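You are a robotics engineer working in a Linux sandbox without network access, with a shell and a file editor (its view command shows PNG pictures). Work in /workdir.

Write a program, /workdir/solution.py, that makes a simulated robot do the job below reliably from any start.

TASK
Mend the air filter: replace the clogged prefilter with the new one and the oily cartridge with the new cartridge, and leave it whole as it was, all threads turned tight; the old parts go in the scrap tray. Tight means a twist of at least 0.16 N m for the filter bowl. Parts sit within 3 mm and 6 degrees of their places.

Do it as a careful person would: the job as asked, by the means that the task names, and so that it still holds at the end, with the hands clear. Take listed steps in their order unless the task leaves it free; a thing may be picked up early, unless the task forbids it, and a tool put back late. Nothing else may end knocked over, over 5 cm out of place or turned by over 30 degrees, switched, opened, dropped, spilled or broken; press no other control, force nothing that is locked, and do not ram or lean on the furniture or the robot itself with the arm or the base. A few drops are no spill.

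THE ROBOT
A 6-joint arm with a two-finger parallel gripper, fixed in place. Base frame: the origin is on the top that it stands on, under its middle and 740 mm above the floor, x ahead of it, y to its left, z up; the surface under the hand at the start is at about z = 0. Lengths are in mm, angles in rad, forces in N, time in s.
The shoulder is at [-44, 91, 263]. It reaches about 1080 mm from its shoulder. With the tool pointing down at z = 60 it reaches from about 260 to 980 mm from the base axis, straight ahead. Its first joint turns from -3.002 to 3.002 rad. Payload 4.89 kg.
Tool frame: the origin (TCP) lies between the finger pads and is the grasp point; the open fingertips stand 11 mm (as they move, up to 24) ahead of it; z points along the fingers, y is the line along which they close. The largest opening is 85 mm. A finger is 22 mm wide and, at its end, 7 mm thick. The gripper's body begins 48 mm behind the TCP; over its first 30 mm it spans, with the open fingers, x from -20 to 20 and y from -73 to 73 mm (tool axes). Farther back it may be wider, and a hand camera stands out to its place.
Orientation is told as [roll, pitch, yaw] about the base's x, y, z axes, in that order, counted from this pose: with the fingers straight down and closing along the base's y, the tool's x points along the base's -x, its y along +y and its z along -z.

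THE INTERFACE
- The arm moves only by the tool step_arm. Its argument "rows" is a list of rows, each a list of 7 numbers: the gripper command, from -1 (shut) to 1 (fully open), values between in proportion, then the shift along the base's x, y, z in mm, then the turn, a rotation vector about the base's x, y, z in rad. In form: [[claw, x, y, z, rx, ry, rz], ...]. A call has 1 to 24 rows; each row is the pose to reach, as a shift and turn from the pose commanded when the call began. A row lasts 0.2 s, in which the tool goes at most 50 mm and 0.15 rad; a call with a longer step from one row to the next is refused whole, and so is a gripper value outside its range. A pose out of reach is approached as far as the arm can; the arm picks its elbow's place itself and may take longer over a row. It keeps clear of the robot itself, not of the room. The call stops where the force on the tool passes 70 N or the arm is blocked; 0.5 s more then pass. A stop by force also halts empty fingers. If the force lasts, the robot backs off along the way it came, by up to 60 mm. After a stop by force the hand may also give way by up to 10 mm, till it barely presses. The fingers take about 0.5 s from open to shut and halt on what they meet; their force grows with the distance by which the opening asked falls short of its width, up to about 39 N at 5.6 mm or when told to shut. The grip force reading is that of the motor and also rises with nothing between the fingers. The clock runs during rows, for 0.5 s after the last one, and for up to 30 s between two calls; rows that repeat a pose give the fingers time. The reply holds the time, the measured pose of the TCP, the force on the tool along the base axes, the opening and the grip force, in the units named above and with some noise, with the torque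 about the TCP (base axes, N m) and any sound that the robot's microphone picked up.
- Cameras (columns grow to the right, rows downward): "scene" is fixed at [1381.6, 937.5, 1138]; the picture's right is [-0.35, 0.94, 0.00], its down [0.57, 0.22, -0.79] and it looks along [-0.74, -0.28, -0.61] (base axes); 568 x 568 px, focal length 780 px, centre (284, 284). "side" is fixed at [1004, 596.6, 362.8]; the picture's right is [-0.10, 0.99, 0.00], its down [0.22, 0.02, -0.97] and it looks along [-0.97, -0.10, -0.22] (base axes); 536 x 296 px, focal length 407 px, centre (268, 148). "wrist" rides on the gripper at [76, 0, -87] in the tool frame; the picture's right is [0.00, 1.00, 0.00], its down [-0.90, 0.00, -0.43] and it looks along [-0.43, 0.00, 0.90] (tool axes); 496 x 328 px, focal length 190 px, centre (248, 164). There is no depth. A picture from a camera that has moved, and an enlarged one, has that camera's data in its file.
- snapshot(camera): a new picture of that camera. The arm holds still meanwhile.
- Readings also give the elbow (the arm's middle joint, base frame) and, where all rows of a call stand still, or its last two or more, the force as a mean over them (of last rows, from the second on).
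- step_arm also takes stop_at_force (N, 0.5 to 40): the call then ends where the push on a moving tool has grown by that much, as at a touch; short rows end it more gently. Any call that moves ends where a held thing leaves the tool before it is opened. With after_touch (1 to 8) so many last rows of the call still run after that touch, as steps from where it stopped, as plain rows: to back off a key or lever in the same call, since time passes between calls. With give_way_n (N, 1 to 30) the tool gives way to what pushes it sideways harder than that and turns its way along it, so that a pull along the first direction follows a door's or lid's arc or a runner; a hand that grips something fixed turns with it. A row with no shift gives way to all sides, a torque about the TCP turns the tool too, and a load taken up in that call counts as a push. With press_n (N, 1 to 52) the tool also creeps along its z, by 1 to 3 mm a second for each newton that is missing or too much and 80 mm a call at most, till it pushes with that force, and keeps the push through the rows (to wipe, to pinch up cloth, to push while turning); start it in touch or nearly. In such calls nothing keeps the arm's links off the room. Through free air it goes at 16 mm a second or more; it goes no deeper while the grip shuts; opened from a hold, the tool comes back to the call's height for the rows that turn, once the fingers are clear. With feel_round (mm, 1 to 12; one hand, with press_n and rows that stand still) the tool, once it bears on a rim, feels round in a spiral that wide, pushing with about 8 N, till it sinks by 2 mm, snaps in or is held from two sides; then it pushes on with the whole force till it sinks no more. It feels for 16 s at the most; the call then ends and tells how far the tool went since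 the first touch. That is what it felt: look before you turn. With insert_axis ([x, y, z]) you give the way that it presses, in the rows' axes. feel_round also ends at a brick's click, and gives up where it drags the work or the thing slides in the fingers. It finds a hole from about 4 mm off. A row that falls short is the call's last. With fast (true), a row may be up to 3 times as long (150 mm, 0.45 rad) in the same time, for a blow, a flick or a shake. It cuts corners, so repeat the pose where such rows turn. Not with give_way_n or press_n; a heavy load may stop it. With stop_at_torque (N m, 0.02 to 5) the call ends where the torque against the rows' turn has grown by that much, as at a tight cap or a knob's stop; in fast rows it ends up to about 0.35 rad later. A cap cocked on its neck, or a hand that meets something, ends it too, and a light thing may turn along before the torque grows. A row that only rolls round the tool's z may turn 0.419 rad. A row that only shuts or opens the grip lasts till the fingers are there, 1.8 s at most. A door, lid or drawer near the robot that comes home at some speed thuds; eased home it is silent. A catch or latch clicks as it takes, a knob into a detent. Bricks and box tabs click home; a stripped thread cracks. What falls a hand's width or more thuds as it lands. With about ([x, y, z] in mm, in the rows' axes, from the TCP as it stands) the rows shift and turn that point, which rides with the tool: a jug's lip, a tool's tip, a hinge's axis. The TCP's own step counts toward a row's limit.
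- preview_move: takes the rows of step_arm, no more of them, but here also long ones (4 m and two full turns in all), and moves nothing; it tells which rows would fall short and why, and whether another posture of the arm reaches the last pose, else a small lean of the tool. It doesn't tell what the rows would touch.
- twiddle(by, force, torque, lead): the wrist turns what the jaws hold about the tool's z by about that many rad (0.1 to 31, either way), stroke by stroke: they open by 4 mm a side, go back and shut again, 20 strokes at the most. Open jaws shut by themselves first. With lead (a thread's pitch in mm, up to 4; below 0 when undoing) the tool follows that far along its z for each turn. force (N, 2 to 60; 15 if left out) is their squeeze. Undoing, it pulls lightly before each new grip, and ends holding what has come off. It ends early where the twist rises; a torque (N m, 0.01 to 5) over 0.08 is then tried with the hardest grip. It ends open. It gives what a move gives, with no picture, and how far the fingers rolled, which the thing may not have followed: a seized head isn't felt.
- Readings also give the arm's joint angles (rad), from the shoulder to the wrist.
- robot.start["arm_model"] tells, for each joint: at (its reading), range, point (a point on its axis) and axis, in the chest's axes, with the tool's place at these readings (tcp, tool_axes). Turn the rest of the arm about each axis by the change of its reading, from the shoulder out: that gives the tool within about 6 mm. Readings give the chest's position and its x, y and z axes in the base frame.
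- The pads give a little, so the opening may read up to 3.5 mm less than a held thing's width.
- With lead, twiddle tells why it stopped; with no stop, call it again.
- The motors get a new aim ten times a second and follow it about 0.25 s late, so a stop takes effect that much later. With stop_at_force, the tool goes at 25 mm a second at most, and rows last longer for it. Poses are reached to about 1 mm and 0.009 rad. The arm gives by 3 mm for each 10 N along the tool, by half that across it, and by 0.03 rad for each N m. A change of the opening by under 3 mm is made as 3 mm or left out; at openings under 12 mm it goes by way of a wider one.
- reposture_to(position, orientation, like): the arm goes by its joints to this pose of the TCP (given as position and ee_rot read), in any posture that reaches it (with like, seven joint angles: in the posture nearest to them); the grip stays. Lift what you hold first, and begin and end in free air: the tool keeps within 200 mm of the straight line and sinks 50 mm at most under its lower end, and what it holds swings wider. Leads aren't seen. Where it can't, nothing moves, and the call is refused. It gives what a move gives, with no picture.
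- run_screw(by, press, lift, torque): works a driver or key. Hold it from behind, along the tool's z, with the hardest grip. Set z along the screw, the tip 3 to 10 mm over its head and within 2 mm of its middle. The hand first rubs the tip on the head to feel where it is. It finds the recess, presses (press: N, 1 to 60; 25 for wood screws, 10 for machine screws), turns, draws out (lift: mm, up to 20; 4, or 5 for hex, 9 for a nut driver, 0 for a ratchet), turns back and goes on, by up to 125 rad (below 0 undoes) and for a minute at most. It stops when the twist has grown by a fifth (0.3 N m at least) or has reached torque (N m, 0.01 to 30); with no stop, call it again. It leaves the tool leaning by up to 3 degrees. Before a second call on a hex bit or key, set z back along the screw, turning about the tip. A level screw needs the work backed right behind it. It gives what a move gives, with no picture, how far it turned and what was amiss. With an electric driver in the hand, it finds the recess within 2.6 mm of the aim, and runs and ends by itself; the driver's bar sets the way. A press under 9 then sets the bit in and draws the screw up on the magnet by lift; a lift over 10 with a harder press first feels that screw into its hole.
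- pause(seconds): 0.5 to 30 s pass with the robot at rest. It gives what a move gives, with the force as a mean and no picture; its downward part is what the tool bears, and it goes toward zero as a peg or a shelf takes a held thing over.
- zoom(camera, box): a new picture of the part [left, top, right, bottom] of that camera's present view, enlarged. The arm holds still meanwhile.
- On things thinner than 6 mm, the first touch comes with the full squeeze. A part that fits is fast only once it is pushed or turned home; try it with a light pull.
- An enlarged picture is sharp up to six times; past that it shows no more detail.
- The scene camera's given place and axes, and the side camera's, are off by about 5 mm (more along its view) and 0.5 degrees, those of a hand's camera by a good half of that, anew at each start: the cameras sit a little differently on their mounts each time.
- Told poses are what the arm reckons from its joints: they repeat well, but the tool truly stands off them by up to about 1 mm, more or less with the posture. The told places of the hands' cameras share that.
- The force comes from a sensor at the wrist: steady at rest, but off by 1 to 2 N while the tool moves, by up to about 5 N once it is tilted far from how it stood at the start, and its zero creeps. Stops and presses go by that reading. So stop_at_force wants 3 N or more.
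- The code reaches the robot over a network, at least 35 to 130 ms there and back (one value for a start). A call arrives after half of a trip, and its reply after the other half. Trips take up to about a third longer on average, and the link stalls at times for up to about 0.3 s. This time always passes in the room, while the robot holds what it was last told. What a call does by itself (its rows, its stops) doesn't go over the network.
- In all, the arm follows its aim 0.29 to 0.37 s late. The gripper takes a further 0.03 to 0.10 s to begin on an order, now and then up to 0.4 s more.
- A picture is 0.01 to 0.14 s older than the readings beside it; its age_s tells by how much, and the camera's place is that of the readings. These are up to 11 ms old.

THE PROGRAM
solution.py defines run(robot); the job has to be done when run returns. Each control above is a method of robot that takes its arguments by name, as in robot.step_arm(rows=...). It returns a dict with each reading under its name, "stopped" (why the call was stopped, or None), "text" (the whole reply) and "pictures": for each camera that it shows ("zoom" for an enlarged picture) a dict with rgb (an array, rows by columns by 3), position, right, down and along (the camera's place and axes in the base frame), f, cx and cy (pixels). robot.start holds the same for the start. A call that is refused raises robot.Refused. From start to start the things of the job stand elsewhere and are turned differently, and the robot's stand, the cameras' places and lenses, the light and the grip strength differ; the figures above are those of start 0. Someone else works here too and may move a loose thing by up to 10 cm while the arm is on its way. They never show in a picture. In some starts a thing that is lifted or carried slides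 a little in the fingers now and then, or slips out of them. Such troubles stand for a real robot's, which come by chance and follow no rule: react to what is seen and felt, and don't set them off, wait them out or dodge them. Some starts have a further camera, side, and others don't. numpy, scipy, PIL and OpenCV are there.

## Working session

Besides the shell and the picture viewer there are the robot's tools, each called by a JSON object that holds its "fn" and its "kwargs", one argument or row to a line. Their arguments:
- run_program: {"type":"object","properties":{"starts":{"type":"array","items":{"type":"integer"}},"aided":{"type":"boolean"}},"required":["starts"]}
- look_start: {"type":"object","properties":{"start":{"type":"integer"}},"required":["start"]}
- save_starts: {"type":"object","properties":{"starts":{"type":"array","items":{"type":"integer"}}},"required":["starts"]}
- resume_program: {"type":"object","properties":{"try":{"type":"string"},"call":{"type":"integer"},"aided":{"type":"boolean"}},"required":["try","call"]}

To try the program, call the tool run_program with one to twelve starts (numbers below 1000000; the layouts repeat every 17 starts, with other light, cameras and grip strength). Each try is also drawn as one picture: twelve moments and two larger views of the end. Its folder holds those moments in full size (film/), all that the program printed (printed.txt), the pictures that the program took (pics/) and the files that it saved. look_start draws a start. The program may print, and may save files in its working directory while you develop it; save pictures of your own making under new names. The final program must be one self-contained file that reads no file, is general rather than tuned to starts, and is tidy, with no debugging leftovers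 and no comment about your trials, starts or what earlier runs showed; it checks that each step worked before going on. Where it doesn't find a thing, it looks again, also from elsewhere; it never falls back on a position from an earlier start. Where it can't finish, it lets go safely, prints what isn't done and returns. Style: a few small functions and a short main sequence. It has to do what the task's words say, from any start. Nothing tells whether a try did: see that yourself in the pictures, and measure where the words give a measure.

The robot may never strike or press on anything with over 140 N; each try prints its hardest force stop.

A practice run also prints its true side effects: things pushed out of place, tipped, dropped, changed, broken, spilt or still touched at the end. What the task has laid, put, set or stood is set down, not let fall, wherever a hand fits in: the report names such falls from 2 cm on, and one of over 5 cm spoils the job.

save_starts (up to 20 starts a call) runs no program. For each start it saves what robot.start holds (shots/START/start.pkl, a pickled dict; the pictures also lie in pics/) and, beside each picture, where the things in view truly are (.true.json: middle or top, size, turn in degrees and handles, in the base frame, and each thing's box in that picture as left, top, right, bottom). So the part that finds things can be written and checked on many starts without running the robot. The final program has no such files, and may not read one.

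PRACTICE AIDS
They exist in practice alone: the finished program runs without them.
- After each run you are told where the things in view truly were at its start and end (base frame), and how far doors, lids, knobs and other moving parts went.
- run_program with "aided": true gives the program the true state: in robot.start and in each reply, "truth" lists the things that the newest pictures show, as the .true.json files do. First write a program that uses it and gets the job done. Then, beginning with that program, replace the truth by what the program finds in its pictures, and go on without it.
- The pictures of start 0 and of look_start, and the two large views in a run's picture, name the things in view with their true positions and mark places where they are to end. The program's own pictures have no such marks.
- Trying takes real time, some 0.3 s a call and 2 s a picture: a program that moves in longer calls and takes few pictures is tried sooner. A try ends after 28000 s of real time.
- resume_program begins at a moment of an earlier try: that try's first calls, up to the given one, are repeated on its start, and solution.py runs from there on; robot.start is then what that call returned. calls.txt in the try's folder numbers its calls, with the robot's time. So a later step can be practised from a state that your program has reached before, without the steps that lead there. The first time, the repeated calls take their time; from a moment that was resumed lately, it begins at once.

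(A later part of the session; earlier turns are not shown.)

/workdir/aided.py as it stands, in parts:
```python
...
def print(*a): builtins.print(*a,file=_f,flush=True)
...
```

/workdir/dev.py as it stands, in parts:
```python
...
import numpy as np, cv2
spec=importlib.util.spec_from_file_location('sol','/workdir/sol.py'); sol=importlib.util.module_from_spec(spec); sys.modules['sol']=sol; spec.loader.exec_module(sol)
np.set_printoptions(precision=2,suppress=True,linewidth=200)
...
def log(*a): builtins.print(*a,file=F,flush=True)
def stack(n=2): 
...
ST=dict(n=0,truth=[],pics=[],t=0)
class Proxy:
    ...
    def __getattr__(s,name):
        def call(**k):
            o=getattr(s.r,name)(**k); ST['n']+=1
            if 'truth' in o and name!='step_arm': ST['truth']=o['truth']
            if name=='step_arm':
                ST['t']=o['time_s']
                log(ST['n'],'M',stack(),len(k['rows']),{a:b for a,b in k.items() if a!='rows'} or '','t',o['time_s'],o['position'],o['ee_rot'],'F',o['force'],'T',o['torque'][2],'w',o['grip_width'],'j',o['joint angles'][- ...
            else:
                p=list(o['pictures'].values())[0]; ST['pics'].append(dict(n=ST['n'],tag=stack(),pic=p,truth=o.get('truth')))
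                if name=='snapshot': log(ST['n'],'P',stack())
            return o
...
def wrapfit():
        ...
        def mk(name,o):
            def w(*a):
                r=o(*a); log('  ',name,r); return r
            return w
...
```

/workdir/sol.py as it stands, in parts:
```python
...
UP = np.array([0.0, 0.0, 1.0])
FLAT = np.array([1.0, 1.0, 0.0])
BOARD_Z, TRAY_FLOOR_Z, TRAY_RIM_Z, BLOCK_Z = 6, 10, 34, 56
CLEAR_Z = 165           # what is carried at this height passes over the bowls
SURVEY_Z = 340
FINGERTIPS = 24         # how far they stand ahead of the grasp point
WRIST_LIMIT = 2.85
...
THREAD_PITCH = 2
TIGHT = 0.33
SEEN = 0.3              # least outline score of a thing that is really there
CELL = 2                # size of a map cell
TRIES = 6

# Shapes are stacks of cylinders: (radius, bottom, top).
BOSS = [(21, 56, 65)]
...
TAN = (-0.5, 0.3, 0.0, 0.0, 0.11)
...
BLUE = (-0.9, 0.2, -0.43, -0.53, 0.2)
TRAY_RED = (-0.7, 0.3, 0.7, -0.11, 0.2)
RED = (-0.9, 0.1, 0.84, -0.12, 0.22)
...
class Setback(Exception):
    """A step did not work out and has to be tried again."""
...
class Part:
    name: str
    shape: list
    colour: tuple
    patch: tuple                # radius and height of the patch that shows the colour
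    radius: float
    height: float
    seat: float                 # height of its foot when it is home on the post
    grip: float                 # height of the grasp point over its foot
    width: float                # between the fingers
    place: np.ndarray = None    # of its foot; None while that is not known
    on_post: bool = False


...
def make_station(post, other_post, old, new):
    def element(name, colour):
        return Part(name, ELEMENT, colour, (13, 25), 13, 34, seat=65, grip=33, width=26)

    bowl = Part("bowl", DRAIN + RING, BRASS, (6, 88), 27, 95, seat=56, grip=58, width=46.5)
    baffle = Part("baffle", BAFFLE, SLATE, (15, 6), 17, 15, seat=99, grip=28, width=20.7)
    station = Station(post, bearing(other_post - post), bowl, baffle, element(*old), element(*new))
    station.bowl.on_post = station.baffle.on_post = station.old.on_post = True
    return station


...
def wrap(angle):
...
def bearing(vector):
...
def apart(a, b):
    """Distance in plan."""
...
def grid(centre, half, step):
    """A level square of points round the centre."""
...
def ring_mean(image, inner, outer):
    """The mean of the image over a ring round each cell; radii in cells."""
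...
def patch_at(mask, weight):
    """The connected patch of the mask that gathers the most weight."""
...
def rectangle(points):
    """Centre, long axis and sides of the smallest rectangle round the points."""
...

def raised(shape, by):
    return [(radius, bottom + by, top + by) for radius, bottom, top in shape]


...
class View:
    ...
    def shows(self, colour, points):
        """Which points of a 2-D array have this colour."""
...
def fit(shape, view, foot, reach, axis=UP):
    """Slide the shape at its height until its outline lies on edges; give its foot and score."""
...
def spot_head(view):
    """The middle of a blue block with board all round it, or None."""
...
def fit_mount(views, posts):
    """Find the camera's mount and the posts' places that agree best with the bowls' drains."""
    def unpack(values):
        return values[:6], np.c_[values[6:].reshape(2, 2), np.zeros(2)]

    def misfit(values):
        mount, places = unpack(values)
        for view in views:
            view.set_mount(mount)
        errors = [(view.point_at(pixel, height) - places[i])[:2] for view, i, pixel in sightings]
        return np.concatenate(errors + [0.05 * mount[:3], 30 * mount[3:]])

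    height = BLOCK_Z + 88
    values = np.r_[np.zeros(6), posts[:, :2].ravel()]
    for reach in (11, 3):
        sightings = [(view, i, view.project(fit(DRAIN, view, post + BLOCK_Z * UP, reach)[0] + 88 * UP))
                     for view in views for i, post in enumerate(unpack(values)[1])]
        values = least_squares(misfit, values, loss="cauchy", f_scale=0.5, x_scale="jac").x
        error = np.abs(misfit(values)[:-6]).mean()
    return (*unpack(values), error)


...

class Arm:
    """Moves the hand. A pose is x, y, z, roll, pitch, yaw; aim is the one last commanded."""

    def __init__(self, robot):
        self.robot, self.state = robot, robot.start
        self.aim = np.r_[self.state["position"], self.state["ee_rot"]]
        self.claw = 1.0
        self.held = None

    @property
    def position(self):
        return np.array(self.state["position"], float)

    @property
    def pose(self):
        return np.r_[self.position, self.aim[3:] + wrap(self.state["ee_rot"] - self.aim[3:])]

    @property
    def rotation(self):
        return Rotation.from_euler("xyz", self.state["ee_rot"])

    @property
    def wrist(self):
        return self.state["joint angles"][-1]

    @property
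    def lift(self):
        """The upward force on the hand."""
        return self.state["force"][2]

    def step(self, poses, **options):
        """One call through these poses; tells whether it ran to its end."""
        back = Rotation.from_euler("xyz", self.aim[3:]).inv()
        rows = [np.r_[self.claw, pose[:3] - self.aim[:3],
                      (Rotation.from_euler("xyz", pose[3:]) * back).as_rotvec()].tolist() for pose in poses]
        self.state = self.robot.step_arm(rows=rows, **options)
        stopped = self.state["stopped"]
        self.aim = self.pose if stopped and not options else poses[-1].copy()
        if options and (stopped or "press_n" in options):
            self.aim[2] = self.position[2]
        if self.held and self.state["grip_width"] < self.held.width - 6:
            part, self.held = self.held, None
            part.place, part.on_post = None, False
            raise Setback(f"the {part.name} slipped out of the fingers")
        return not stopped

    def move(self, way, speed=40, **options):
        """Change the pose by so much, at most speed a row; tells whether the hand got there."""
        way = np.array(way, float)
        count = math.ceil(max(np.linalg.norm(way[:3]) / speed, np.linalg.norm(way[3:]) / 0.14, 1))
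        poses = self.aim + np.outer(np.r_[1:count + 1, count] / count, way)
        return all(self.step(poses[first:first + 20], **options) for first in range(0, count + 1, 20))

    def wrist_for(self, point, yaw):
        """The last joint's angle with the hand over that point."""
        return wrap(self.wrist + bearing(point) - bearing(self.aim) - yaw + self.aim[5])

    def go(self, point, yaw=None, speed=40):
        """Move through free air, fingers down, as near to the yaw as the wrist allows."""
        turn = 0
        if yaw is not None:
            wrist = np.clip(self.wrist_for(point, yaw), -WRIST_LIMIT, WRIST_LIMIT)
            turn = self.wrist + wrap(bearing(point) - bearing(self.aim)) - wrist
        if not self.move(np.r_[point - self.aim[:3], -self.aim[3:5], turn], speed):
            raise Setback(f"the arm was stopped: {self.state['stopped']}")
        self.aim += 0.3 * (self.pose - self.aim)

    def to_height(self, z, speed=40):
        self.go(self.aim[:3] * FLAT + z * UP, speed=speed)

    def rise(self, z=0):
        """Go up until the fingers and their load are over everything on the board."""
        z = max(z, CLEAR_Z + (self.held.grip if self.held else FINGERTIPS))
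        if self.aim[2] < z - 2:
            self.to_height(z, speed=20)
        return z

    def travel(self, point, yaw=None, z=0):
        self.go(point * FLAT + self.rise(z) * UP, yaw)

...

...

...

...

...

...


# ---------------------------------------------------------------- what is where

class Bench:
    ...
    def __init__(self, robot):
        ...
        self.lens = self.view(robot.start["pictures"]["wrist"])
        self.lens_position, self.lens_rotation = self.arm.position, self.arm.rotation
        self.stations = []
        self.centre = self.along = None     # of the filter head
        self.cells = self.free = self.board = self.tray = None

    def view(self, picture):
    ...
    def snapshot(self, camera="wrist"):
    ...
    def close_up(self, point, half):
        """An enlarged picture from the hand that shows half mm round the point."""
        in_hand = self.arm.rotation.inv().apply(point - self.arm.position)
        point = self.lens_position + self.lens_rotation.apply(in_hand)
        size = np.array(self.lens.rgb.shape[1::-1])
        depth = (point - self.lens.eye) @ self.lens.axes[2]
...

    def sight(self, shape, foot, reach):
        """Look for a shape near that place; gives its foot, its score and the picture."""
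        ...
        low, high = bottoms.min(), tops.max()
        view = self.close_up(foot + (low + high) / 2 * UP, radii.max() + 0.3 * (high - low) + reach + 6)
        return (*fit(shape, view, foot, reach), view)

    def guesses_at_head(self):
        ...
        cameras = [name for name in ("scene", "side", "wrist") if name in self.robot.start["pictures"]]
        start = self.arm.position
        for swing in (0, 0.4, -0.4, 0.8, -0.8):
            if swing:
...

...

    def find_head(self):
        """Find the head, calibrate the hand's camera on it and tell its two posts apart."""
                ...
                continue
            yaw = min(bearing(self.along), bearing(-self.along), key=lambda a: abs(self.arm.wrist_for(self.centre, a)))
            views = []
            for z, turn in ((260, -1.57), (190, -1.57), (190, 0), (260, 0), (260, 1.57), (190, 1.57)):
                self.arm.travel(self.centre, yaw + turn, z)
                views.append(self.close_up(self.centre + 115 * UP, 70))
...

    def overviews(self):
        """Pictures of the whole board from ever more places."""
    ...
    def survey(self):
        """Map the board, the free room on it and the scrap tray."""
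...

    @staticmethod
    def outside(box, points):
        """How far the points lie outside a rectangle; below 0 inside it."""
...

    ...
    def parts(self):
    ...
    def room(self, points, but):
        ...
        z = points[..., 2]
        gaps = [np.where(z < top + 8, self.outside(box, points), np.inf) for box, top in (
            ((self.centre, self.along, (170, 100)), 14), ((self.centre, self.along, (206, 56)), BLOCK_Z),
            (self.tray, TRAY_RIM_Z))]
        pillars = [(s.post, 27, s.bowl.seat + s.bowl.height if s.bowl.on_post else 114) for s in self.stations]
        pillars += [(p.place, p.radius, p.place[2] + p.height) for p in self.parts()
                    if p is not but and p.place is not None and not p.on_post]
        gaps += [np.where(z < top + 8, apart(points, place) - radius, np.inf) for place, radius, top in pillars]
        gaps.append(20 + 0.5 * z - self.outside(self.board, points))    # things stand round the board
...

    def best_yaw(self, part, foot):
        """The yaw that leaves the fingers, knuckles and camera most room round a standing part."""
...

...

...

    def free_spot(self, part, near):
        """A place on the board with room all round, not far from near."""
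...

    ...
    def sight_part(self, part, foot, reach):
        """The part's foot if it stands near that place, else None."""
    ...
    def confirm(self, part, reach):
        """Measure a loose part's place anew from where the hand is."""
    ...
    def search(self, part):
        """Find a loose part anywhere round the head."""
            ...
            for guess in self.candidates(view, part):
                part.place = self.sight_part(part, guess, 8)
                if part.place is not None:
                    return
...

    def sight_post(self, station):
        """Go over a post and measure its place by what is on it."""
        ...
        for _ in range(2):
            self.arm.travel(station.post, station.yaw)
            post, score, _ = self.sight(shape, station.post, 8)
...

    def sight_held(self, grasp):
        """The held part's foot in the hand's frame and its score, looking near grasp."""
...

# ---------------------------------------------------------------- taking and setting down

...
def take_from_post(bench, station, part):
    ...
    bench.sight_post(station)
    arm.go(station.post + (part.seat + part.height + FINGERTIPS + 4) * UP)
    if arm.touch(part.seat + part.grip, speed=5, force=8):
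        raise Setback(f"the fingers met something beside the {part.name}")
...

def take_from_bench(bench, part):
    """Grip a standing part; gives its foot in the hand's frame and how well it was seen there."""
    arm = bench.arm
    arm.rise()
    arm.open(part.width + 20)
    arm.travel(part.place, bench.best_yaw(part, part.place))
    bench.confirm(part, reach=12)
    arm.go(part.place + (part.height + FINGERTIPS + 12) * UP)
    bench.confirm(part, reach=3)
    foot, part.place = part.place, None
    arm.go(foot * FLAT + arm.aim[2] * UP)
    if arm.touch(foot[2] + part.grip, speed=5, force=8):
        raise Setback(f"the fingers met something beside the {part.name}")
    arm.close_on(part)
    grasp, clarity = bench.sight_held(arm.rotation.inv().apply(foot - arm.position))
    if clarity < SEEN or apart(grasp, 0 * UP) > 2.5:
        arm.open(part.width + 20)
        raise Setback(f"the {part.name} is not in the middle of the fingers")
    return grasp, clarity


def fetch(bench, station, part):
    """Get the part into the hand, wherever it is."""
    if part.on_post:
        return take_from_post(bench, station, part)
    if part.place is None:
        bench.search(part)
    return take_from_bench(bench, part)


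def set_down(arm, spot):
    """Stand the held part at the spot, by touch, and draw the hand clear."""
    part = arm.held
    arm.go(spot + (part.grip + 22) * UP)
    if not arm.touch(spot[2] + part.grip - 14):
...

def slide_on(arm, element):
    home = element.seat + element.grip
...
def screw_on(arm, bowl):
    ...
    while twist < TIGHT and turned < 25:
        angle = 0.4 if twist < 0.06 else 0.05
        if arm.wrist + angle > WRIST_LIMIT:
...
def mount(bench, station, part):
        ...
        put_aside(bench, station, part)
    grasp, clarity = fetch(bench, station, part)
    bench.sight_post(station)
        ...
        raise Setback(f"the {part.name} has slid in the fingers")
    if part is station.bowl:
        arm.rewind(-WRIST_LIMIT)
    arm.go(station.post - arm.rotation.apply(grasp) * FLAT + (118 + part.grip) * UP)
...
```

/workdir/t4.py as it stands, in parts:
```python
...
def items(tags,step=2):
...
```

```bash
cd /workdir
python3 - <<'E'
s=open('sol.py').read()
def rep(a,b):
    global s
    assert s.count(a)==1,(s.count(a),a)
    s=s.replace(a,b)
def between(a,b,new):
    global s
    i=s.index(a); j=s.index(b,i); s=s[:i]+new+s[j:]
rep("TIGHT = 0.33","TIGHT = 0.28")
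rep("TRAY_RED = (-0.7, 0.3, 0.7, -0.11, 0.2)","TRAY_RED = (-1.3, 0.4, 0.72, -0.11, 0.33)")
rep('''loss="cauchy", f_scale=0.5, x_scale="jac").x''','''loss="soft_l1", f_scale=0.3, x_scale=scales).x''')
rep('''    values = np.r_[np.zeros(6), posts[:, :2].ravel()]
''','''    values = np.r_[np.zeros(6), posts[:, :2].ravel()]
    scales = [1] * 3 + [0.01] * 3 + [1] * 4
''')
rep('''    place: np.ndarray = None    # of its foot; None while that is not known
    on_post: bool = False
''','''    rests: tuple                # how it can lie when fallen: (slope of its axis, height of its foot)
    place: np.ndarray = None    # of its foot; None while that is not known
    axis: np.ndarray = None     # from its foot to its top
    on_post: bool = False

    @property
    def stands(self):
        return self.axis[2] > 0.9
''')
rep('''13, 34, seat=65, grip=33, width=26)''','''13, 34, seat=65, grip=33, width=26, rests=((0, 13),))''')
rep('''27, 95, seat=56, grip=58, width=46.5)''','''27, 95, seat=56, grip=58, width=46.5, rests=((-0.06, 27),))''')
rep('''17, 15, seat=99, grip=28, width=20.7)''','''17, 15, seat=99, grip=28, width=20.7, rests=())''')
rep('''def raised(shape, by):''','''def attitude(pose):
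    return Rotation.from_euler("xyz", pose[3:])


def hand_pose(point, offset, yaw, lean=0.0):
    """The pose that puts an offset, given in the hand's frame, at the point."""
    pose = np.r_[point, 0, lean, yaw]
    pose[:3] -= attitude(pose).apply(offset)
    return pose


def raised(shape, by):''')
between("class Arm:","# ---------------------------------------------------------------- what is where",'''class Arm:
    """Moves the hand. A pose is x, y, z, roll, lean, yaw; aim is the one last commanded.

    In the hand's frame z runs back from the fingers, they close along y, and the camera is at -x.
    """

    def __init__(self, robot):
        self.robot, self.state = robot, robot.start
        self.aim = np.r_[self.state["position"], self.state["ee_rot"]]
        self.claw = 1.0
        self.held = None
        self.grasp = None       # the held part's foot in the hand's frame
        self.lean = 0.0         # the lean at which the held part is upright

    @property
    def position(self):
        return np.array(self.state["position"], float)

    @property
    def pose(self):
        return np.r_[self.position, self.aim[3:] + wrap(self.state["ee_rot"] - self.aim[3:])]

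    @property
    def wrist(self):
        return self.state["joint angles"][-1]

    @property
    def lift(self):
        """The upward force on the hand."""
        return self.state["force"][2]

    def to_hand(self, point):
        return attitude(self.pose).inv().apply(point - self.position)

    def rows(self, poses):
        back = attitude(self.aim).inv()
        return [np.r_[self.claw, pose[:3] - self.aim[:3], (attitude(pose) * back).as_rotvec()].tolist()
                for pose in poses]

    def step(self, poses, **options):
        """One call through these poses; tells whether it ran to its end."""
        self.state = self.robot.step_arm(rows=self.rows(poses), **options)
        stopped = self.state["stopped"]
        short = any(key.startswith("out of reach") for key in self.state)
        self.aim = self.pose if short or (stopped and not options) else poses[-1].copy()
        if stopped or "press_n" in options:
            self.aim[2] = self.position[2]
        if self.held and self.state["grip_width"] < self.held.width - 6:
            part, self.held = self.held, None
            part.place, part.on_post = None, False
            raise Setback(f"the {part.name} slipped out of the fingers")
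        if short:
            raise Setback("the arm cannot reach that far")
        return not stopped

    def move(self, way, speed=40, **options):
        """Change the pose by so much, at most speed a row; tells whether the hand got there."""
        way = np.array(way, float)
        count = math.ceil(max(np.linalg.norm(way[:3]) / speed, np.linalg.norm(way[3:]) / 0.14, 1))
        poses = self.aim + np.outer(np.r_[1:count + 1, count] / count, way)
        return all(self.step(poses[first:first + 20], **options) for first in range(0, count + 1, 20))

    def wrist_for(self, pose):
        """About what the last joint's angle would be in that pose."""
        return wrap(self.wrist + bearing(pose) - bearing(self.aim) - pose[5] + self.aim[5])

    def way_to(self, pose):
        """The change of pose that leads there, turning the way that the wrist allows."""
        wrist = np.clip(self.wrist_for(pose), -WRIST_LIMIT - 0.1, WRIST_LIMIT + 0.1)
        return np.r_[(pose - self.aim)[:5], self.wrist + wrap(bearing(pose) - bearing(self.aim)) - wrist]

    def can_reach(self, pose):
        """Whether the hand can travel over that pose and go down to it."""
        way = self.way_to(pose)
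        over = np.r_[way[:2], self.clear_height(pose) - self.aim[2], way[3:]]
        ways = [over * share for share in (0.25, 0.5, 0.75, 1)] + [way]
        return "every row is in reach" in self.robot.preview_move(rows=self.rows(self.aim + ways))

    def go(self, pose, speed=40):
        """Move through free air."""
        if not self.move(self.way_to(pose), speed):
            raise Setback(f"the arm was stopped ({self.state['stopped']})")
        error = self.pose - self.aim
        self.aim += error * (0.3 if np.linalg.norm(error[:3]) < 1.3 else 1.0)

    def clear_height(self, pose):
        """How high the hand travels to that pose: over everything on the board."""
        if max(abs(pose[4]), abs(self.aim[4])) > 0.3:
            return SURVEY_Z
        return CLEAR_Z + (self.held.grip if self.held else FINGERTIPS)

    def rise(self, z=0):
        z = max(z, self.clear_height(self.aim))
        if self.aim[2] < z - 2:
            self.go(at_height(self.aim, z), speed=20)

    def travel(self, pose):
        """Go over a pose at a safe height, or to it if it is higher."""
        z = max(pose[2], self.clear_height(pose))
        self.rise(z)
        self.go(at_height(pose, z))

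    def touch(self, lowest, speed=2.5, force=4):
        """Lower the hand to that height; tells whether it met something on the way."""
        return not self.move([0, 0, lowest - self.aim[2], 0, 0, 0], speed, stop_at_force=force)

    def press(self, force, rows):
        self.step([self.aim] * rows, press_n=force)

    def open(self, width):
        self.held, self.claw = None, width / 42.5 - 1
        self.step([self.aim])

    def close_on(self, part):
        self.claw = -1.0
        self.step([self.aim])
        if abs(self.state["grip_width"] - part.width) > 4:
            self.open(part.width + 16)
            raise Setback(f"the fingers missed the {part.name}")
        self.held, self.grasp, self.lean = part, -part.grip * UP, 0.0

    def screw(self, angle):
        """Turn what is held along its thread; a positive angle undoes it."""
        if not self.move([0, 0, THREAD_PITCH * angle / (2 * math.pi), 0, 0, angle]):
            raise Setback("the bowl is jammed")

    def rewind(self, wrist):
        """Turn the hand on the spot until its last joint has this angle."""
        if not self.move([0, 0, 0, 0, 0, self.wrist - wrist]):
            raise Setback("the hand cannot turn")


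''')
rep('''def raised(shape, by):''','''def at_height(pose, z):
    return np.r_[pose[:2], z, pose[3:]]


def raised(shape, by):''')
rep('''        self.lens_position, self.lens_rotation = self.arm.position, self.arm.rotation
''','''        self.lens_pose = self.arm.pose
''')
rep('''        in_hand = self.arm.rotation.inv().apply(point - self.arm.position)
        point = self.lens_position + self.lens_rotation.apply(in_hand)
''','''        point = self.lens_pose[:3] + attitude(self.lens_pose).apply(self.arm.to_hand(point))
''')
rep('''    def sight(self, shape, foot, reach):''','''    def sight(self, shape, foot, reach, axis=UP):''')
rep('''foot + (low + high) / 2 * UP, radii.max() + 0.3 * (high - low) + reach + 6)
        return (*fit(shape, view, foot, reach), view)''','''foot + (low + high) / 2 * axis, radii.max() + 0.3 * (high - low) + reach + 6)
        return (*fit(shape, view, foot, reach, axis), view)''')
between("        start = self.arm.position\n","    def find_head",'''        start = self.arm.pose
        for swing in (0, 0.4, -0.4, 0.8, -0.8):
            if swing:
                self.look_down_on(Rotation.from_rotvec(swing * UP).apply(start[:3]), start[5] + swing)
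            for camera in cameras:
                guess = spot_head(self.snapshot(camera))
                if guess is not None:
                    yield guess

    def look_down_on(self, point, yaw):
        """A picture with the hand's camera high above the point, if the arm gets there."""
        pose = hand_pose(point * FLAT + SURVEY_Z * UP, [-76, 0, 0], yaw)
        self.arm.rise(SURVEY_Z)
        if self.arm.can_reach(pose):
            self.arm.travel(pose)
        return self.snapshot()

    def measure_block(self, guess):
        """Set the head's middle and long axis from its blue block; tells whether it is there."""
        view = self.look_down_on(guess, self.arm.aim[5])
        points = grid(guess * FLAT + BLOCK_Z * UP, 150, CELL)
        blue = view.shows(BLUE, points)
        blue &= ring_mean(blue, 0, 2) > 0.5
        blue &= patch_at(ring_mean(blue, 0, 26 / CELL) > 0.01, blue / (50 + apart(points, guess)))
        if blue.sum() * CELL ** 2 < 1500:
            return False
        self.centre, self.along, (length, width) = rectangle(points[blue])
        return 100 < length < 185 and 40 < width < 100

''')
rep('''            yaw = min(bearing(self.along), bearing(-self.along), key=lambda a: abs(self.arm.wrist_for(self.centre, a)))
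''','''            yaw = bearing(self.along * np.sign(self.along @ self.centre))
''')
rep("self.arm.travel(self.centre, yaw + turn, z)","self.arm.travel(hand_pose(self.centre, -z * UP, yaw + turn))")
between("        self.tray = None\n        for count","    @staticmethod",'''        tray = np.zeros(near_head.shape, bool)
        for count, view in enumerate(self.overviews()):
            bare |= ring_mean(view.shows(TAN, self.cells + BOARD_Z * UP), 0, 2) > 0.5
            tray = max(tray, patch_at(view.shows(TRAY_RED, self.cells + TRAY_RIM_Z * UP), 1.0), key=np.sum)
            if count and tray.sum() * CELL ** 2 > 7000:
                break
        else:
            raise Setback("the scrap tray was not found")
        self.free = patch_at(bare, near_head)
        self.board, self.tray = rectangle(self.cells[self.free]), rectangle(self.cells[tray])

''')
rep('''        pillars += [(p.place, p.radius, p.place[2] + p.height) for p in self.parts()
                    if p is not but and p.place is not None and not p.on_post]
''','''        pillars += [(p.place + share * p.height * p.axis, p.radius, p.place[2] + p.height) for p in self.parts()
                    if p is not but and p.place is not None and not p.on_post for share in (0.2, 0.8)]
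''')
between("    def best_yaw","    def free_spot",'''    def best_pose(self, part, poses):
        """Of these poses, one in reach with room for fingers, knuckles, camera and wrist."""
        half = part.width / 2 + 10
        hand = np.array([(x, side * y, z) for side in (-1, 1) for x, y, z in (
            (-11, half + 10, -FINGERTIPS), (11, half + 10, -FINGERTIPS), (0, half + 20, 15), (0, half + 32, 32),
            (-50, 20, 65), (-95, 20, 65), (35, 35, 100), (45, 45, 170), (55, 55, 240))])

        def room(pose):
            return self.room(pose[:3] + attitude(pose).apply(hand), part).min()

        def merit(pose):
            return min(room(pose), 25) - abs(self.arm.wrist_for(pose)) - 60 * abs(pose[4])

        for pose in sorted(poses, key=merit, reverse=True):
            if room(pose) > -8 and abs(self.arm.wrist_for(pose)) < WRIST_LIMIT and self.arm.can_reach(pose):
                return pose
        return None

''')
rep('''                part.place = self.sight_part(part, guess, 8)
''','''                part.place, part.axis = self.sight_part(part, guess, 8), UP
''')
rep("self.arm.travel(station.post, station.yaw)","self.arm.travel(hand_pose(station.post, 0 * UP, station.yaw))")
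between("    def sight_held","# ---------------------------------------------------------------- taking",'''    def sight_held(self):
        """The upright held part's foot in the hand's frame, and its score."""
        arm = self.arm
        foot, score, _ = self.sight(arm.held.shape, arm.position + attitude(arm.pose).apply(arm.grasp), 4)
        return arm.to_hand(foot), score


''')
rep('''    arm.go(station.post + (part.seat + part.height + FINGERTIPS + 4) * UP)
''','''    arm.go(hand_pose(station.post, -(part.seat + part.height + FINGERTIPS + 4) * UP, station.yaw))
''')
between("def take_from_bench","def fetch(",'''def take_from_bench(bench, part):
    """Grip a standing part, with a small lean if the arm needs one to reach it."""
    arm = bench.arm
    arm.rise()
    arm.open(part.width + 20)
    pose = bench.best_pose(part, [hand_pose(part.place + 8 * UP, (8 - part.grip) * UP, yaw, lean)
                                  for yaw in YAWS for lean in (0, -0.25, 0.25)])
    if pose is None:
        raise Setback(f"the hand cannot get at the {part.name}")
    offset = pose[:3] - part.place
    arm.travel(pose)
    for reach, above in ((12, part.height + FINGERTIPS + 12 - part.grip), (3, None)):
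        bench.confirm(part, reach)
        pose[:3] = part.place + offset
        arm.go(at_height(pose, arm.aim[2] if above is None else pose[2] + above))
    foot, part.place = part.place, None
    if arm.touch(pose[2], speed=5, force=8):
        raise Setback(f"the fingers met something beside the {part.name}")
    arm.close_on(part)
    arm.grasp, arm.lean = arm.to_hand(foot), pose[4]


''')
between("def set_down(","def slide_on",'''def set_down(arm, spot, pose):
    """Stand the held part at the spot, by touch, and draw the hand clear."""
    part = arm.held
    arm.go(at_height(pose, pose[2] + 22))
    if not arm.touch(pose[2] - 14):
        raise Setback(f"there is no floor under the {part.name}")
    arm.open(part.width + 16)
    part.place, part.axis = spot, UP
    arm.rise()


def pose_over(bench, spot, floor_colour):
    """Carry the held part over a spot; gives the pose that stands it there, if the spot is bare."""
    arm, part = bench.arm, bench.arm.held
    pose = bench.best_pose(part, [hand_pose(spot, arm.grasp, yaw, arm.lean) for yaw in YAWS])
    if pose is None:
        return None
    arm.travel(pose)
    bare = bench.snapshot().shows(floor_colour, grid(spot, part.radius, CELL)).mean() > 0.9
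    return pose if bare else None


def park(bench, near):
    """Stand the held part on a bare piece of the board."""
    for _ in range(TRIES):
        spot = bench.free_spot(bench.arm.held, near)
        pose = pose_over(bench, spot, TAN)
        if pose is not None:
            return set_down(bench.arm, spot, pose)
        bench.free[apart(bench.cells, spot) < 20] = False
    raise Setback(f"there is no room for the {bench.arm.held.name}")


# ---------------------------------------------------------------- the steps of the job

def put_aside(bench, station, part):
    if bench.arm.held is not part:
        fetch(bench, station, part)
    park(bench, station.post)


def scrap(bench, station, part):
    if bench.arm.held is not part:
        fetch(bench, station, part)
    centre, along, _ = bench.tray
    for shift in (-22, 22, 0):
        spot = centre + shift * along + TRAY_FLOOR_Z * UP
        if all(apart(spot, p.place) > 35 for p in bench.parts() if p.place is not None and p is not part):
            pose = pose_over(bench, spot, TRAY_RED)
            if pose is not None:
                return set_down(bench.arm, spot, pose)
    bench.survey()
    raise Setback("found no room in the scrap tray")


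''')
rep("angle = 0.4 if twist < 0.06 else 0.05","angle = 0.3 if twist < 0.1 else 0.04")
between("    grasp, clarity = fetch(","    if part is station.bowl:\n        screw_on",'''    fetch(bench, station, part)
    if arm.lean:
        put_aside(bench, station, part)
        fetch(bench, station, part)
    gripped, clarity = bench.sight_held()
    bench.sight_post(station)
    arm.grasp, score = bench.sight_held()
    if apart(arm.grasp, gripped) > 1.2 or apart(gripped, 0 * UP) > 2.5 or score < max(0.5 * clarity, 0.2):
        raise Setback(f"the {part.name} sits askew in the fingers")
    if part is station.bowl:
        arm.rewind(-WRIST_LIMIT)
    arm.go(hand_pose(station.post + 118 * UP, arm.grasp, arm.aim[5]))
''')
rep("TRIES = 6\n","TRIES = 6\nYAWS = np.linspace(0, 2 * math.pi, 32, endpoint=False)\n")
open('sol.py','w').write(s)
d=open('dev.py').read()
d=d.replace("            else:\n                p=list","            elif name=='preview_move':\n                if 'every row is in reach' not in o: log(ST['n'],'V',stack(),o['text'][:90])\n            else:\n                p=list")
d=d.replace("o.get('heard',''))","o.get('heard',''),'SHORT' if any(x.startswith('out of reach') for x in o) else '')")
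d=d.replace("r=o(*a); log('  ',name,r); return r","r=o(*a); log('  ',name,' '.join(str(np.round(x,3 if name=='fit_mount' else 1).tolist()) for x in r) if r is not None else None); return r")
open('dev.py','w').write(d)
E
cp dev.py solution.py; python3 -c "import sol"; python3 -m pyflakes sol.py 2>&1 | head
```

```text
python3.13: No module named pyflakes
```

{"fn": "run_program", "kwargs": {
  "starts": [4,10],
  "aided": true
}}

```text
start 4: the program ran to its end; ended at 259 s after 167 calls; force stops 0; side effects: none; picture: runs/016_start4/film.png
truly, at the start (base frame, mm): new prefilter middle [64.0, 355.0, 23.0], turned 68.0 degrees; new cartridge middle [-74.0, 477.0, 23.0], turned 148.0 degrees; baffle middle [173.0, 474.0, 107.0], turned 45.0 degrees; filter bowl middle [173.0, 474.0, 104.0], turned 45.0 degrees; baffle middle [233.0, 534.0, 107.0], turned 45.0 degrees; filter bowl middle [233.0, 534.0, 104.0], turned 45.0 degrees; clogged prefilter middle [173.0, 474.0, 82.0], turned 45.0 degrees; oily cartridge middle [233.0, 534.0, 82.0], turned 45.0 degrees; f scrap top [277.0, 734.0, 10.0], turned 45.0 degrees; filter head middle [203.0, 504.0, 57.0], turned 45.0 degrees; air filter board middle [171.0, 536.0, 3.0], turned 45.0 degrees
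truly, at the end (base frame, mm): new prefilter middle [64.0, 355.0, 23.0], turned 68.0 degrees; new cartridge middle [-74.0, 477.0, 23.0], turned 148.0 degrees; baffle middle [39.0, 430.0, 13.0], turned 79.0 degrees; filter bowl middle [91.0, 555.0, 54.0], turned 147.0 degrees; baffle middle [232.0, 533.0, 107.0], turned 45.0 degrees; filter bowl middle [232.0, 533.0, 104.0], turned 45.0 degrees; clogged prefilter middle [158.0, 622.0, 23.0], turned -11.0 degrees; oily cartridge middle [232.0, 533.0, 82.0], turned 45.0 degrees; f scrap top [277.0, 734.0, 10.0], turned 45.0 degrees; filter head middle [203.0, 503.0, 57.0], turned 45.0 degrees; air filter board middle [171.0, 536.0, 3.0], turned 45.0 degrees; air filter leaflet middle [-1.0, 751.0, 133.0], turned 45.0 degrees; scrap tray middle [277.0, 734.0, 20.0], turned 45.0 degrees
125 Trying again: found no room in the scrap tray.
132 Trying again: found no room in the scrap tray.
139 Trying again: found no room in the scrap tray.
146 Trying again: found no room in the scrap tray.
153 Trying again: found no room in the scrap tray.
167 Stopped, because found no room in the scrap tray. Not done: replace the prefilter, replace the cartridge.
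calls 167 t 259.0

start 10: the program ran to its end; ended at 59 s after 109 calls; force stops 0; side effects: none; picture: runs/016_start10/film.png
truly, at the start (base frame, mm): new prefilter middle [576.0, -376.0, 23.0], turned 3.0 degrees; new cartridge middle [500.0, -336.0, 23.0], turned -144.0 degrees; baffle middle [392.0, -213.0, 107.0], turned 180.0 degrees; filter bowl middle [392.0, -213.0, 104.0], turned 180.0 degrees; baffle middle [308.0, -213.0, 107.0], turned 180.0 degrees; filter bowl middle [308.0, -213.0, 104.0], turned 180.0 degrees; clogged prefilter middle [392.0, -213.0, 82.0], turned 180.0 degrees; oily cartridge middle [308.0, -213.0, 82.0], turned 180.0 degrees; f scrap top [135.0, -323.0, 10.0], turned 180.0 degrees; air filter leaflet middle [322.0, -523.0, 133.0], turned 177.0 degrees; filter head middle [350.0, -213.0, 57.0], turned 180.0 degrees; air filter board middle [350.0, -258.0, 3.0], turned 180.0 degrees
truly, at the end (base frame, mm): new prefilter middle [576.0, -376.0, 23.0], turned 3.0 degrees; new cartridge middle [500.0, -336.0, 23.0], turned -144.0 degrees; baffle middle [392.0, -213.0, 107.0], turned 180.0 degrees; filter bowl middle [392.0, -213.0, 104.0], turned 180.0 degrees; baffle middle [308.0, -213.0, 107.0], turned 180.0 degrees; filter bowl middle [308.0, -213.0, 104.0], turned 180.0 degrees; clogged prefilter middle [392.0, -213.0, 82.0], turned 180.0 degrees; oily cartridge middle [308.0, -213.0, 82.0], turned 180.0 degrees; f scrap top [135.0, -323.0, 10.0], turned 180.0 degrees; filter head middle [350.0, -213.0, 57.0], turned 180.0 degrees; air filter board middle [350.0, -258.0, 3.0], turned 180.0 degrees
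39 Trying again: the scrap tray was not found.
53 Trying again: the scrap tray was not found.
67 Trying again: the scrap tray was not found.
81 Trying again: the scrap tray was not found.
95 Trying again: the scrap tray was not found.
109 Stopped, because the scrap tray was not found. Not done: replace the prefilter, replace the cartridge.
calls 109 t 58.1
```

```bash
cd /workdir && head -42 runs/016_start10/out.txt | cut -c1-200; grep -v ' M ' runs/016_start4/out.txt | cut -c1-180 | head -32
```

```text
1 P find_head>guesses_at_head>snapshot
   spot_head 362.5 -220.2 0.0
2 M find_head>measure_block>look_down_on>rise>go 2  t 1.4 [498.0, -397.1, 339.5] [0.0, 0.0, 0.0] F [-0.4, 0.2, 0.7] T -0.02 w 85.3 j -0.965   
4 M find_head>measure_block>look_down_on>travel>go 6  t 3.4 [438.4, -220.1, 339.7] [-0.002, 0.0, 0.0] F [0.3, 0.0, 0.3] T 0.0 w 85.3 j -0.838   
5 P find_head>measure_block>look_down_on>snapshot
   rectangle [350.5, -209.2, 0.0] [-1.0, 0.0, 0.0] [148.0, 62.0]
7 M find_head>measure_block>look_down_on>travel>go 2  t 4.8 [426.6, -209.6, 339.6] [0.0, 0.0, 0.0] F [-0.4, -0.2, 0.2] T 0.01 w 85.3 j -0.841   
8 P find_head>measure_block>look_down_on>snapshot
   rectangle [350.5, -210.2, 0.0] [-1.0, 0.0, 0.0] [148.0, 62.0]
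9 M find_head>travel>go 13  t 8.3 [350.6, -210.8, 260.2] [-0.003, 0.0, -1.569] F [0.2, -0.2, 0.3] T 0.0 w 85.3 j 0.562   
11 M find_head>travel>go 3  t 9.8 [350.3, -209.8, 190.5] [-0.003, 0.0, -1.569] F [0.4, 0.6, 0.6] T 0.01 w 85.3 j 0.562   
13 M find_head>travel>go 13  t 13.3 [350.5, -209.8, 190.2] [0.003, 0.002, 0.004] F [-0.1, -0.2, 0.6] T 0.01 w 85.3 j -1.014   
15 M find_head>travel>rise>go 5  t 15.1 [350.5, -210.0, 260.0] [0.003, 0.002, 0.002] F [-0.2, 0.0, 0.2] T 0.0 w 85.3 j -1.012   
16 M find_head>travel>go 2  t 16.4 [350.6, -210.0, 259.9] [0.003, 0.002, 0.002] F [-0.2, 0.1, 0.2] T -0.01 w 85.3 j -1.012   
18 M find_head>travel>go 13  t 19.8 [350.7, -210.0, 259.6] [0.002, -0.004, 1.564] F [-0.1, 0.2, 0.1] T -0.01 w 85.3 j -2.573   
20 M find_head>travel>go 3  t 21.3 [350.7, -210.5, 190.0] [0.002, -0.004, 1.571] F [0.3, -0.5, 0.7] T 0.0 w 85.3 j -2.581   
   fit_mount [-3.561, 0.725, 1.296, -0.001, -0.0, -0.001] [[392.235, -213.069, 0.0], [308.137, -213.041, 0.0]] 0.075
22 M find_head>look_down_on>rise>go 9  t 24.6 [350.7, -210.1, 339.8] [0.002, -0.004, 1.571] F [-0.3, -0.3, 0.3] T -0.01 w 85.3 j -2.58   
24 M find_head>look_down_on>travel>go 3  t 26.1 [350.0, -137.0, 339.9] [-0.002, 0.005, 1.571] F [-0.4, -0.6, 0.4] T -0.01 w 85.3 j -2.443   
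25 P find_head>look_down_on>snapshot
27 M look_round>survey>overviews>look_down_on>travel>go 2  t 27.6 [349.9, -137.1, 339.8] [-0.002, 0.003, 1.571] F [-0.1, -0.8, 0.1] T 0.0 w 85.3 j -2.443   
28 P look_round>survey>overviews>look_down_on>snapshot
29 V look_round>survey>overviews>look_down_on>can_reach would fall short: row 4, 5 (row 4: joint 6 at its end (1 is at the shoulder); short by 27.
30 P look_round>survey>overviews>look_down_on>snapshot
32 M look_round>survey>overviews>look_down_on>travel>go 6  t 30.0 [520.4, -137.5, 339.8] [-0.002, 0.003, 1.571] F [-0.1, 0.4, 0.0] T 0.01 w 85.3 j -2.143   
33 P look_round>survey>overviews>look_down_on>snapshot
34 V look_round>survey>overviews>look_down_on>can_reach would fall short: row 4, 5 (row 4: joint 6 at its end (1 is at the shoulder); short by 24.
35 P look_round>survey>overviews>look_down_on>snapshot
36 V look_round>survey>overviews>look_down_on>can_reach would fall short: row 4, 5 (row 4: joint 6 at its end (1 is at the shoulder); short by 25.
37 P look_round>survey>overviews>look_down_on>snapshot
38 V look_round>survey>overviews>look_down_on>can_reach would fall short: row 4, 5 (row 4: joint 6 at its end (1 is at the shoulder); short by 57.
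39 P look_round>survey>overviews>look_down_on>snapshot
39 SAY Trying again: the scrap tray was not found.
41 M look_round>survey>overviews>look_down_on>travel>go 6  t 33.1 [350.3, -137.2, 340.3] [0.002, -0.002, 1.571] F [0.6, -0.3, -0.6] T -0.01 w 85.3 j -2.443   
42 P look_round>survey>overviews>look_down_on>snapshot
43 V look_round>survey>overviews>look_down_on>can_reach would fall short: row 4, 5 (row 4: joint 6 at its end (1 is at the shoulder); short by 27.
44 P look_round>survey>overviews>look_down_on>snapshot
46 M look_round>survey>overviews>look_down_on>travel>go 6  t 35.7 [520.5, -136.9, 339.7] [0.003, -0.002, 1.571] F [-0.1, 0.1, 0.6] T -0.01 w 85.3 j -2.143   
47 P look_round>survey>overviews>look_down_on>snapshot
48 V look_round>survey>overviews>look_down_on>can_reach would fall short: row 4, 5 (row 4: joint 6 at its end (1 is at the shoulder); short by 24.
49 P look_round>survey>overviews>look_down_on>snapshot
50 V look_round>survey>overviews>look_down_on>can_reach would fall short: row 4, 5 (row 4: joint 6 at its end (1 is at the shoulder); short by 27.
1 P find_head>guesses_at_head>snapshot
   spot_head 203.2 527.7 0.0
5 P find_head>measure_block>look_down_on>snapshot
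   rectangle [199.2, 506.7, 0.0] [0.7, 0.7, 0.0] [151.3, 63.6]
8 P find_head>measure_block>look_down_on>snapshot
   rectangle [198.7, 506.2, 0.0] [0.7, 0.7, 0.0] [151.3, 65.1]
   fit_mount [-1.408, 1.277, 4.584, 0.003, 0.001, 0.0] [[173.315, 474.324, 0.0], [232.625, 533.511, 0.0]] 0.107
25 P find_head>look_down_on>snapshot
28 P look_round>survey>overviews>look_down_on>snapshot
32 P look_round>survey>overviews>look_down_on>snapshot
   rectangle [171.6, 536.0, 0.0] [0.7, 0.7, 0.0] [618.0, 280.8]
   rectangle [275.5, 729.4, 0.0] [0.7, 0.7, 0.0] [116.0, 91.9]
35 P look_round>search>overviews>look_down_on>snapshot
36 S look_round>search>sight_part foot [ 64.17 355.12   6.  ] moved [3.2 3.2] score 0.70 ('new prefilter', array([0.17, 0.12]), 0)
39 P look_round>search>overviews>look_down_on>snapshot
40 S look_round>search>sight_part foot [330.62 738.77  10.  ] moved [ 1.65 -5.15] score 0.13 ('scrap tray', array([53.62,  4.77]), 0)
41 S look_round>search>sight_part foot [268.07 677.37  10.  ] moved [5.1  7.45] score 0.16 ('scrap tray', array([ -8.93, -56.63]), 0)
45 P look_round>search>overviews>look_down_on>snapshot
46 S look_round>search>sight_part foot [-74.58 478.12   6.  ] moved [0.45 0.2 ] score 0.62 ('new cartridge', array([-0.58,  1.12]), 0)
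49 S put_aside>fetch>take_from_post>sight_post foot [173.02 473.77   0.  ] moved [-0.3  -0.55] score 0.51 ('baffle', array([ 0.02, -0.23]), 0)
87 P put_aside>park>pose_over>snapshot
94 S put_aside>fetch>take_from_post>sight_post foot [173.02 473.47   0.  ] moved [ 0.  -0.3] score 0.54 ('baffle', array([ 0.02, -0.53]), 0)
104 P put_aside>park>pose_over>snapshot
111 S scrap>fetch>take_from_post>sight_post foot [172.87 473.27   0.  ] moved [-0.15 -0.2 ] score 0.58 ('clogged prefilter', array([-0.13, -0.73]), 0)
121 P scrap>survey>overviews>look_down_on>snapshot
125 P scrap>survey>overviews>look_down_on>snapshot
   rectangle [171.5, 535.4, 0.0] [0.7, 0.7, 0.0] [616.6, 281.4]
   rectangle [274.5, 728.4, 0.0] [0.7, 0.7, 0.0] [116.0, 91.9]
125 SAY Trying again: found no room in the scrap tray.
128 P scrap>survey>overviews>look_down_on>snapshot
132 P scrap>survey>overviews>look_down_on>snapshot
   rectangle [172.5, 535.4, 0.0] [0.7, 0.7, 0.0] [618.0, 280.0]
```

```bash
cd /workdir && cat > ed.py <<'E'
s=open('/workdir/sol.py').read()
def rep(a,b):
    global s
    assert s.count(a)==1,(s.count(a),a)
    s=s.replace(a,b)
def between(a,b,new):
    global s
    i=s.index(a); j=s.index(b,i); s=s[:i]+new+s[j:]
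def save(): open('/workdir/sol.py','w').write(s); compile(s,'sol','exec')
E
python3 - <<'E'
from ed import *
rep('''        back = attitude(self.aim).inv()
        return [np.r_[self.claw, pose[:3] - self.aim[:3], (attitude(pose) * back).as_rotvec()].tolist()
                for pose in poses]
''','''        return [np.r_[self.claw, pose[:3] - self.aim[:3], turn_between(self.aim, pose)].tolist() for pose in poses]
''')
rep('''def hand_pose(''','''def turn_between(start, end):
    """The rotation vector from one pose to another; it may be longer than half a turn."""
    *axis, cosine = (attitude(end) * attitude(start).inv()).as_quat()
    sine = np.linalg.norm(axis)
    return np.array(axis) * 2 * math.atan2(sine, cosine) / max(sine, 1e-9)


def hand_pose(''')
rep('''        gaps = [np.where(z < top + 8, self.outside(box, points), np.inf) for box, top in (
            ((self.centre, self.along, (170, 100)), 14), ((self.centre, self.along, (206, 56)), BLOCK_Z),
            (self.tray, TRAY_RIM_Z))]
''','''        gaps = [np.where(z < top + 8, gap, np.inf) for gap, top in (
            (self.outside((self.centre, self.along, (170, 100)), points), 14),
            (self.outside((self.centre, self.along, (206, 56)), points), BLOCK_Z),
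            (np.abs(self.outside(self.tray, points)) - 4, TRAY_RIM_Z))]
''')
save()
from sol import *
print(turn_between(np.r_[0,0,0,0,0,5.],np.r_[0,0,0,0,0,.5]),turn_between(np.r_[0,0,0,0,0,-3.],np.r_[0,0,0,0,.01,2.5]),turn_between(np.r_[0,0,0,0,0,9.],np.r_[0,0,0,0,0,9.1]))
E
cat > rep.py <<'E'
import sys,glob,re,numpy as np,collections
S=collections.defaultdict(list)
for d in sorted(glob.glob(f'runs/{sys.argv[1]}_start*')):
    L=open(d+'/out.txt').read().split('\n'); o=[]
    for i,l in enumerate(L):
        m=re.match(r'\d+ S (\S+) foot.*moved \[(.*?)\] score (\S+) (.*)',l)
        if m: S[re.sub(r'.*?>(search|confirm|sight_post|sight_held).*',r'\1',m[1])].append(float(m[3]))
        if 'fit_mount' in l: o.append('cal '+l.split()[-1])
        if 'screw_on>screw' in l and 'screw_on' not in L[i+1]: o.append('T'+re.search(r' T (\S+)',l)[1])
        if re.search(r'(screw_on|slide_on|snap_on)>touch.*STOP',l):
            f=eval(re.search(r' F (\[.*?\])',l)[1]); z=eval(re.search(r't [\d.]+ (\[.*?\])',l)[1])[2]; o.append('%s z%.0f f%.1f'%(re.search(r'(\w+)_on',l)[1][:2],z,np.hypot(*f[:2])))
        if 'snap' in l.split(' j ')[-1] and ' M ' in l: o.append('!')
        if 'SHORT' in l: o.append('SHORT')
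    print(d[9:],' '.join(o))
for k,v in S.items(): v=np.array(v); print(k,len(v),'low',np.sort(v[v<.3])[::-1][:6],'ok',np.sort(v[v>=.3])[:6],np.median(v))
E
```

```text
[ 0.   0.  -4.5] [0.01782474 0.06980733 5.49946754] [0.  0.  0.1]
```

{"fn": "run_program", "kwargs": {
  "starts": [4,10],
  "aided": true
}}

```text
start 4: the program ran to its end; ended at 836 s after 483 calls; force stops 0; side effects: none; picture: runs/017_start4/film.png
truly, at the start (base frame, mm): new prefilter middle [64.0, 355.0, 23.0], turned 68.0 degrees; new cartridge middle [-74.0, 477.0, 23.0], turned 148.0 degrees; baffle middle [173.0, 474.0, 107.0], turned 45.0 degrees; filter bowl middle [173.0, 474.0, 104.0], turned 45.0 degrees; baffle middle [233.0, 534.0, 107.0], turned 45.0 degrees; filter bowl middle [233.0, 534.0, 104.0], turned 45.0 degrees; clogged prefilter middle [173.0, 474.0, 82.0], turned 45.0 degrees; oily cartridge middle [233.0, 534.0, 82.0], turned 45.0 degrees; f scrap top [277.0, 734.0, 10.0], turned 45.0 degrees; filter head middle [203.0, 504.0, 57.0], turned 45.0 degrees; air filter board middle [171.0, 536.0, 3.0], turned 45.0 degrees
truly, at the end (base frame, mm): new prefilter middle [173.0, 474.0, 82.0], turned 33.0 degrees; new cartridge middle [233.0, 534.0, 82.0], turned -120.0 degrees; baffle middle [174.0, 474.0, 107.0], turned 44.0 degrees; filter bowl middle [174.0, 474.0, 104.0], turned 122.0 degrees; baffle middle [233.0, 534.0, 107.0], turned 45.0 degrees; filter bowl middle [233.0, 534.0, 104.0], turned 131.0 degrees; clogged prefilter middle [261.0, 714.0, 27.0], turned 45.0 degrees; oily cartridge middle [293.0, 745.0, 27.0], turned -135.0 degrees; f scrap top [277.0, 734.0, 10.0], turned 45.0 degrees; filter head middle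 [203.0, 504.0, 57.0], turned 45.0 degrees; air filter board middle [171.0, 536.0, 3.0], turned 45.0 degrees; scrap tray middle [277.0, 734.0, 20.0], turned 45.0 degrees; air filter leaflet middle [-1.0, 751.0, 133.0], turned 45.0 degrees
150 Trying again: the baffle is not where it was.
calls 483 t 836.2

start 10: the program ran to its end; ended at 381 s after 294 calls; force stops 0; side effects: none; picture: runs/017_start10/film.png
truly, at the start (base frame, mm): new prefilter middle [576.0, -376.0, 23.0], turned 3.0 degrees; new cartridge middle [500.0, -336.0, 23.0], turned -144.0 degrees; baffle middle [392.0, -213.0, 107.0], turned 180.0 degrees; filter bowl middle [392.0, -213.0, 104.0], turned 180.0 degrees; baffle middle [308.0, -213.0, 107.0], turned 180.0 degrees; filter bowl middle [308.0, -213.0, 104.0], turned 180.0 degrees; clogged prefilter middle [392.0, -213.0, 82.0], turned 180.0 degrees; oily cartridge middle [308.0, -213.0, 82.0], turned 180.0 degrees; f scrap top [135.0, -323.0, 10.0], turned 180.0 degrees; air filter leaflet middle [322.0, -523.0, 133.0], turned 177.0 degrees; filter head middle [350.0, -213.0, 57.0], turned 180.0 degrees; air filter board middle [350.0, -258.0, 3.0], turned 180.0 degrees
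truly, at the end (base frame, mm): new prefilter middle [392.0, -214.0, 82.0], turned -111.0 degrees; new cartridge middle [500.0, -336.0, 23.0], turned -144.0 degrees; baffle middle [392.0, -213.0, 107.0], turned -179.0 degrees; filter bowl middle [393.0, -330.0, 54.0], turned -110.0 degrees; baffle middle [308.0, -213.0, 107.0], turned -180.0 degrees; filter bowl middle [308.0, -213.0, 104.0], turned -180.0 degrees; clogged prefilter middle [119.0, -321.0, 27.0], turned -180.0 degrees; oily cartridge middle [308.0, -213.0, 82.0], turned -180.0 degrees; f scrap top [135.0, -323.0, 10.0], turned 180.0 degrees; filter head middle [350.0, -213.0, 57.0], turned -180.0 degrees; air filter board middle [350.0, -258.0, 3.0], turned 180.0 degrees; scrap tray middle [135.0, -323.0, 20.0], turned 180.0 degrees; air filter leaflet middle [322.0, -523.0, 133.0], turned 177.0 degrees
162 Trying again: the bowl is not where it was.
185 Trying again: the bowl is not where it was.
208 Trying again: the bowl is not where it was.
231 Trying again: the bowl is not where it was.
262 Trying again: the bowl is not where it was.
294 Stopped, because the bowl is not where it was. Not done: replace the prefilter, replace the cartridge.
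calls 294 t 380.9
```

```bash
cd /workdir && python3 rep.py 017
```

```text
start10 cal 0.073 sl z98 f0.6 sn z129 f0.8 !
start4 cal 0.078 sl z98 f0.6 sn z128 f0.7 ! sc z119 f0.4 T0.39 sl z98 f1.0 sn z128 f0.2 ! sc z119 f1.4 T0.29
search 57 low [0.28 0.27 0.19 0.18 0.18 0.18] ok [0.3 0.3 0.3 0.3 0.3 0.5] 0.16
sight_post 17 low [] ok [0.43 0.44 0.5  0.52 0.52 0.54] 0.58
confirm 24 low [0.2  0.19 0.18 0.18 0.17 0.02] ok [0.4  0.42 0.43 0.47 0.48 0.5 ] 0.505
sight_held 16 low [0.28] ok [0.31 0.31 0.33 0.33 0.35 0.37] 0.38
```

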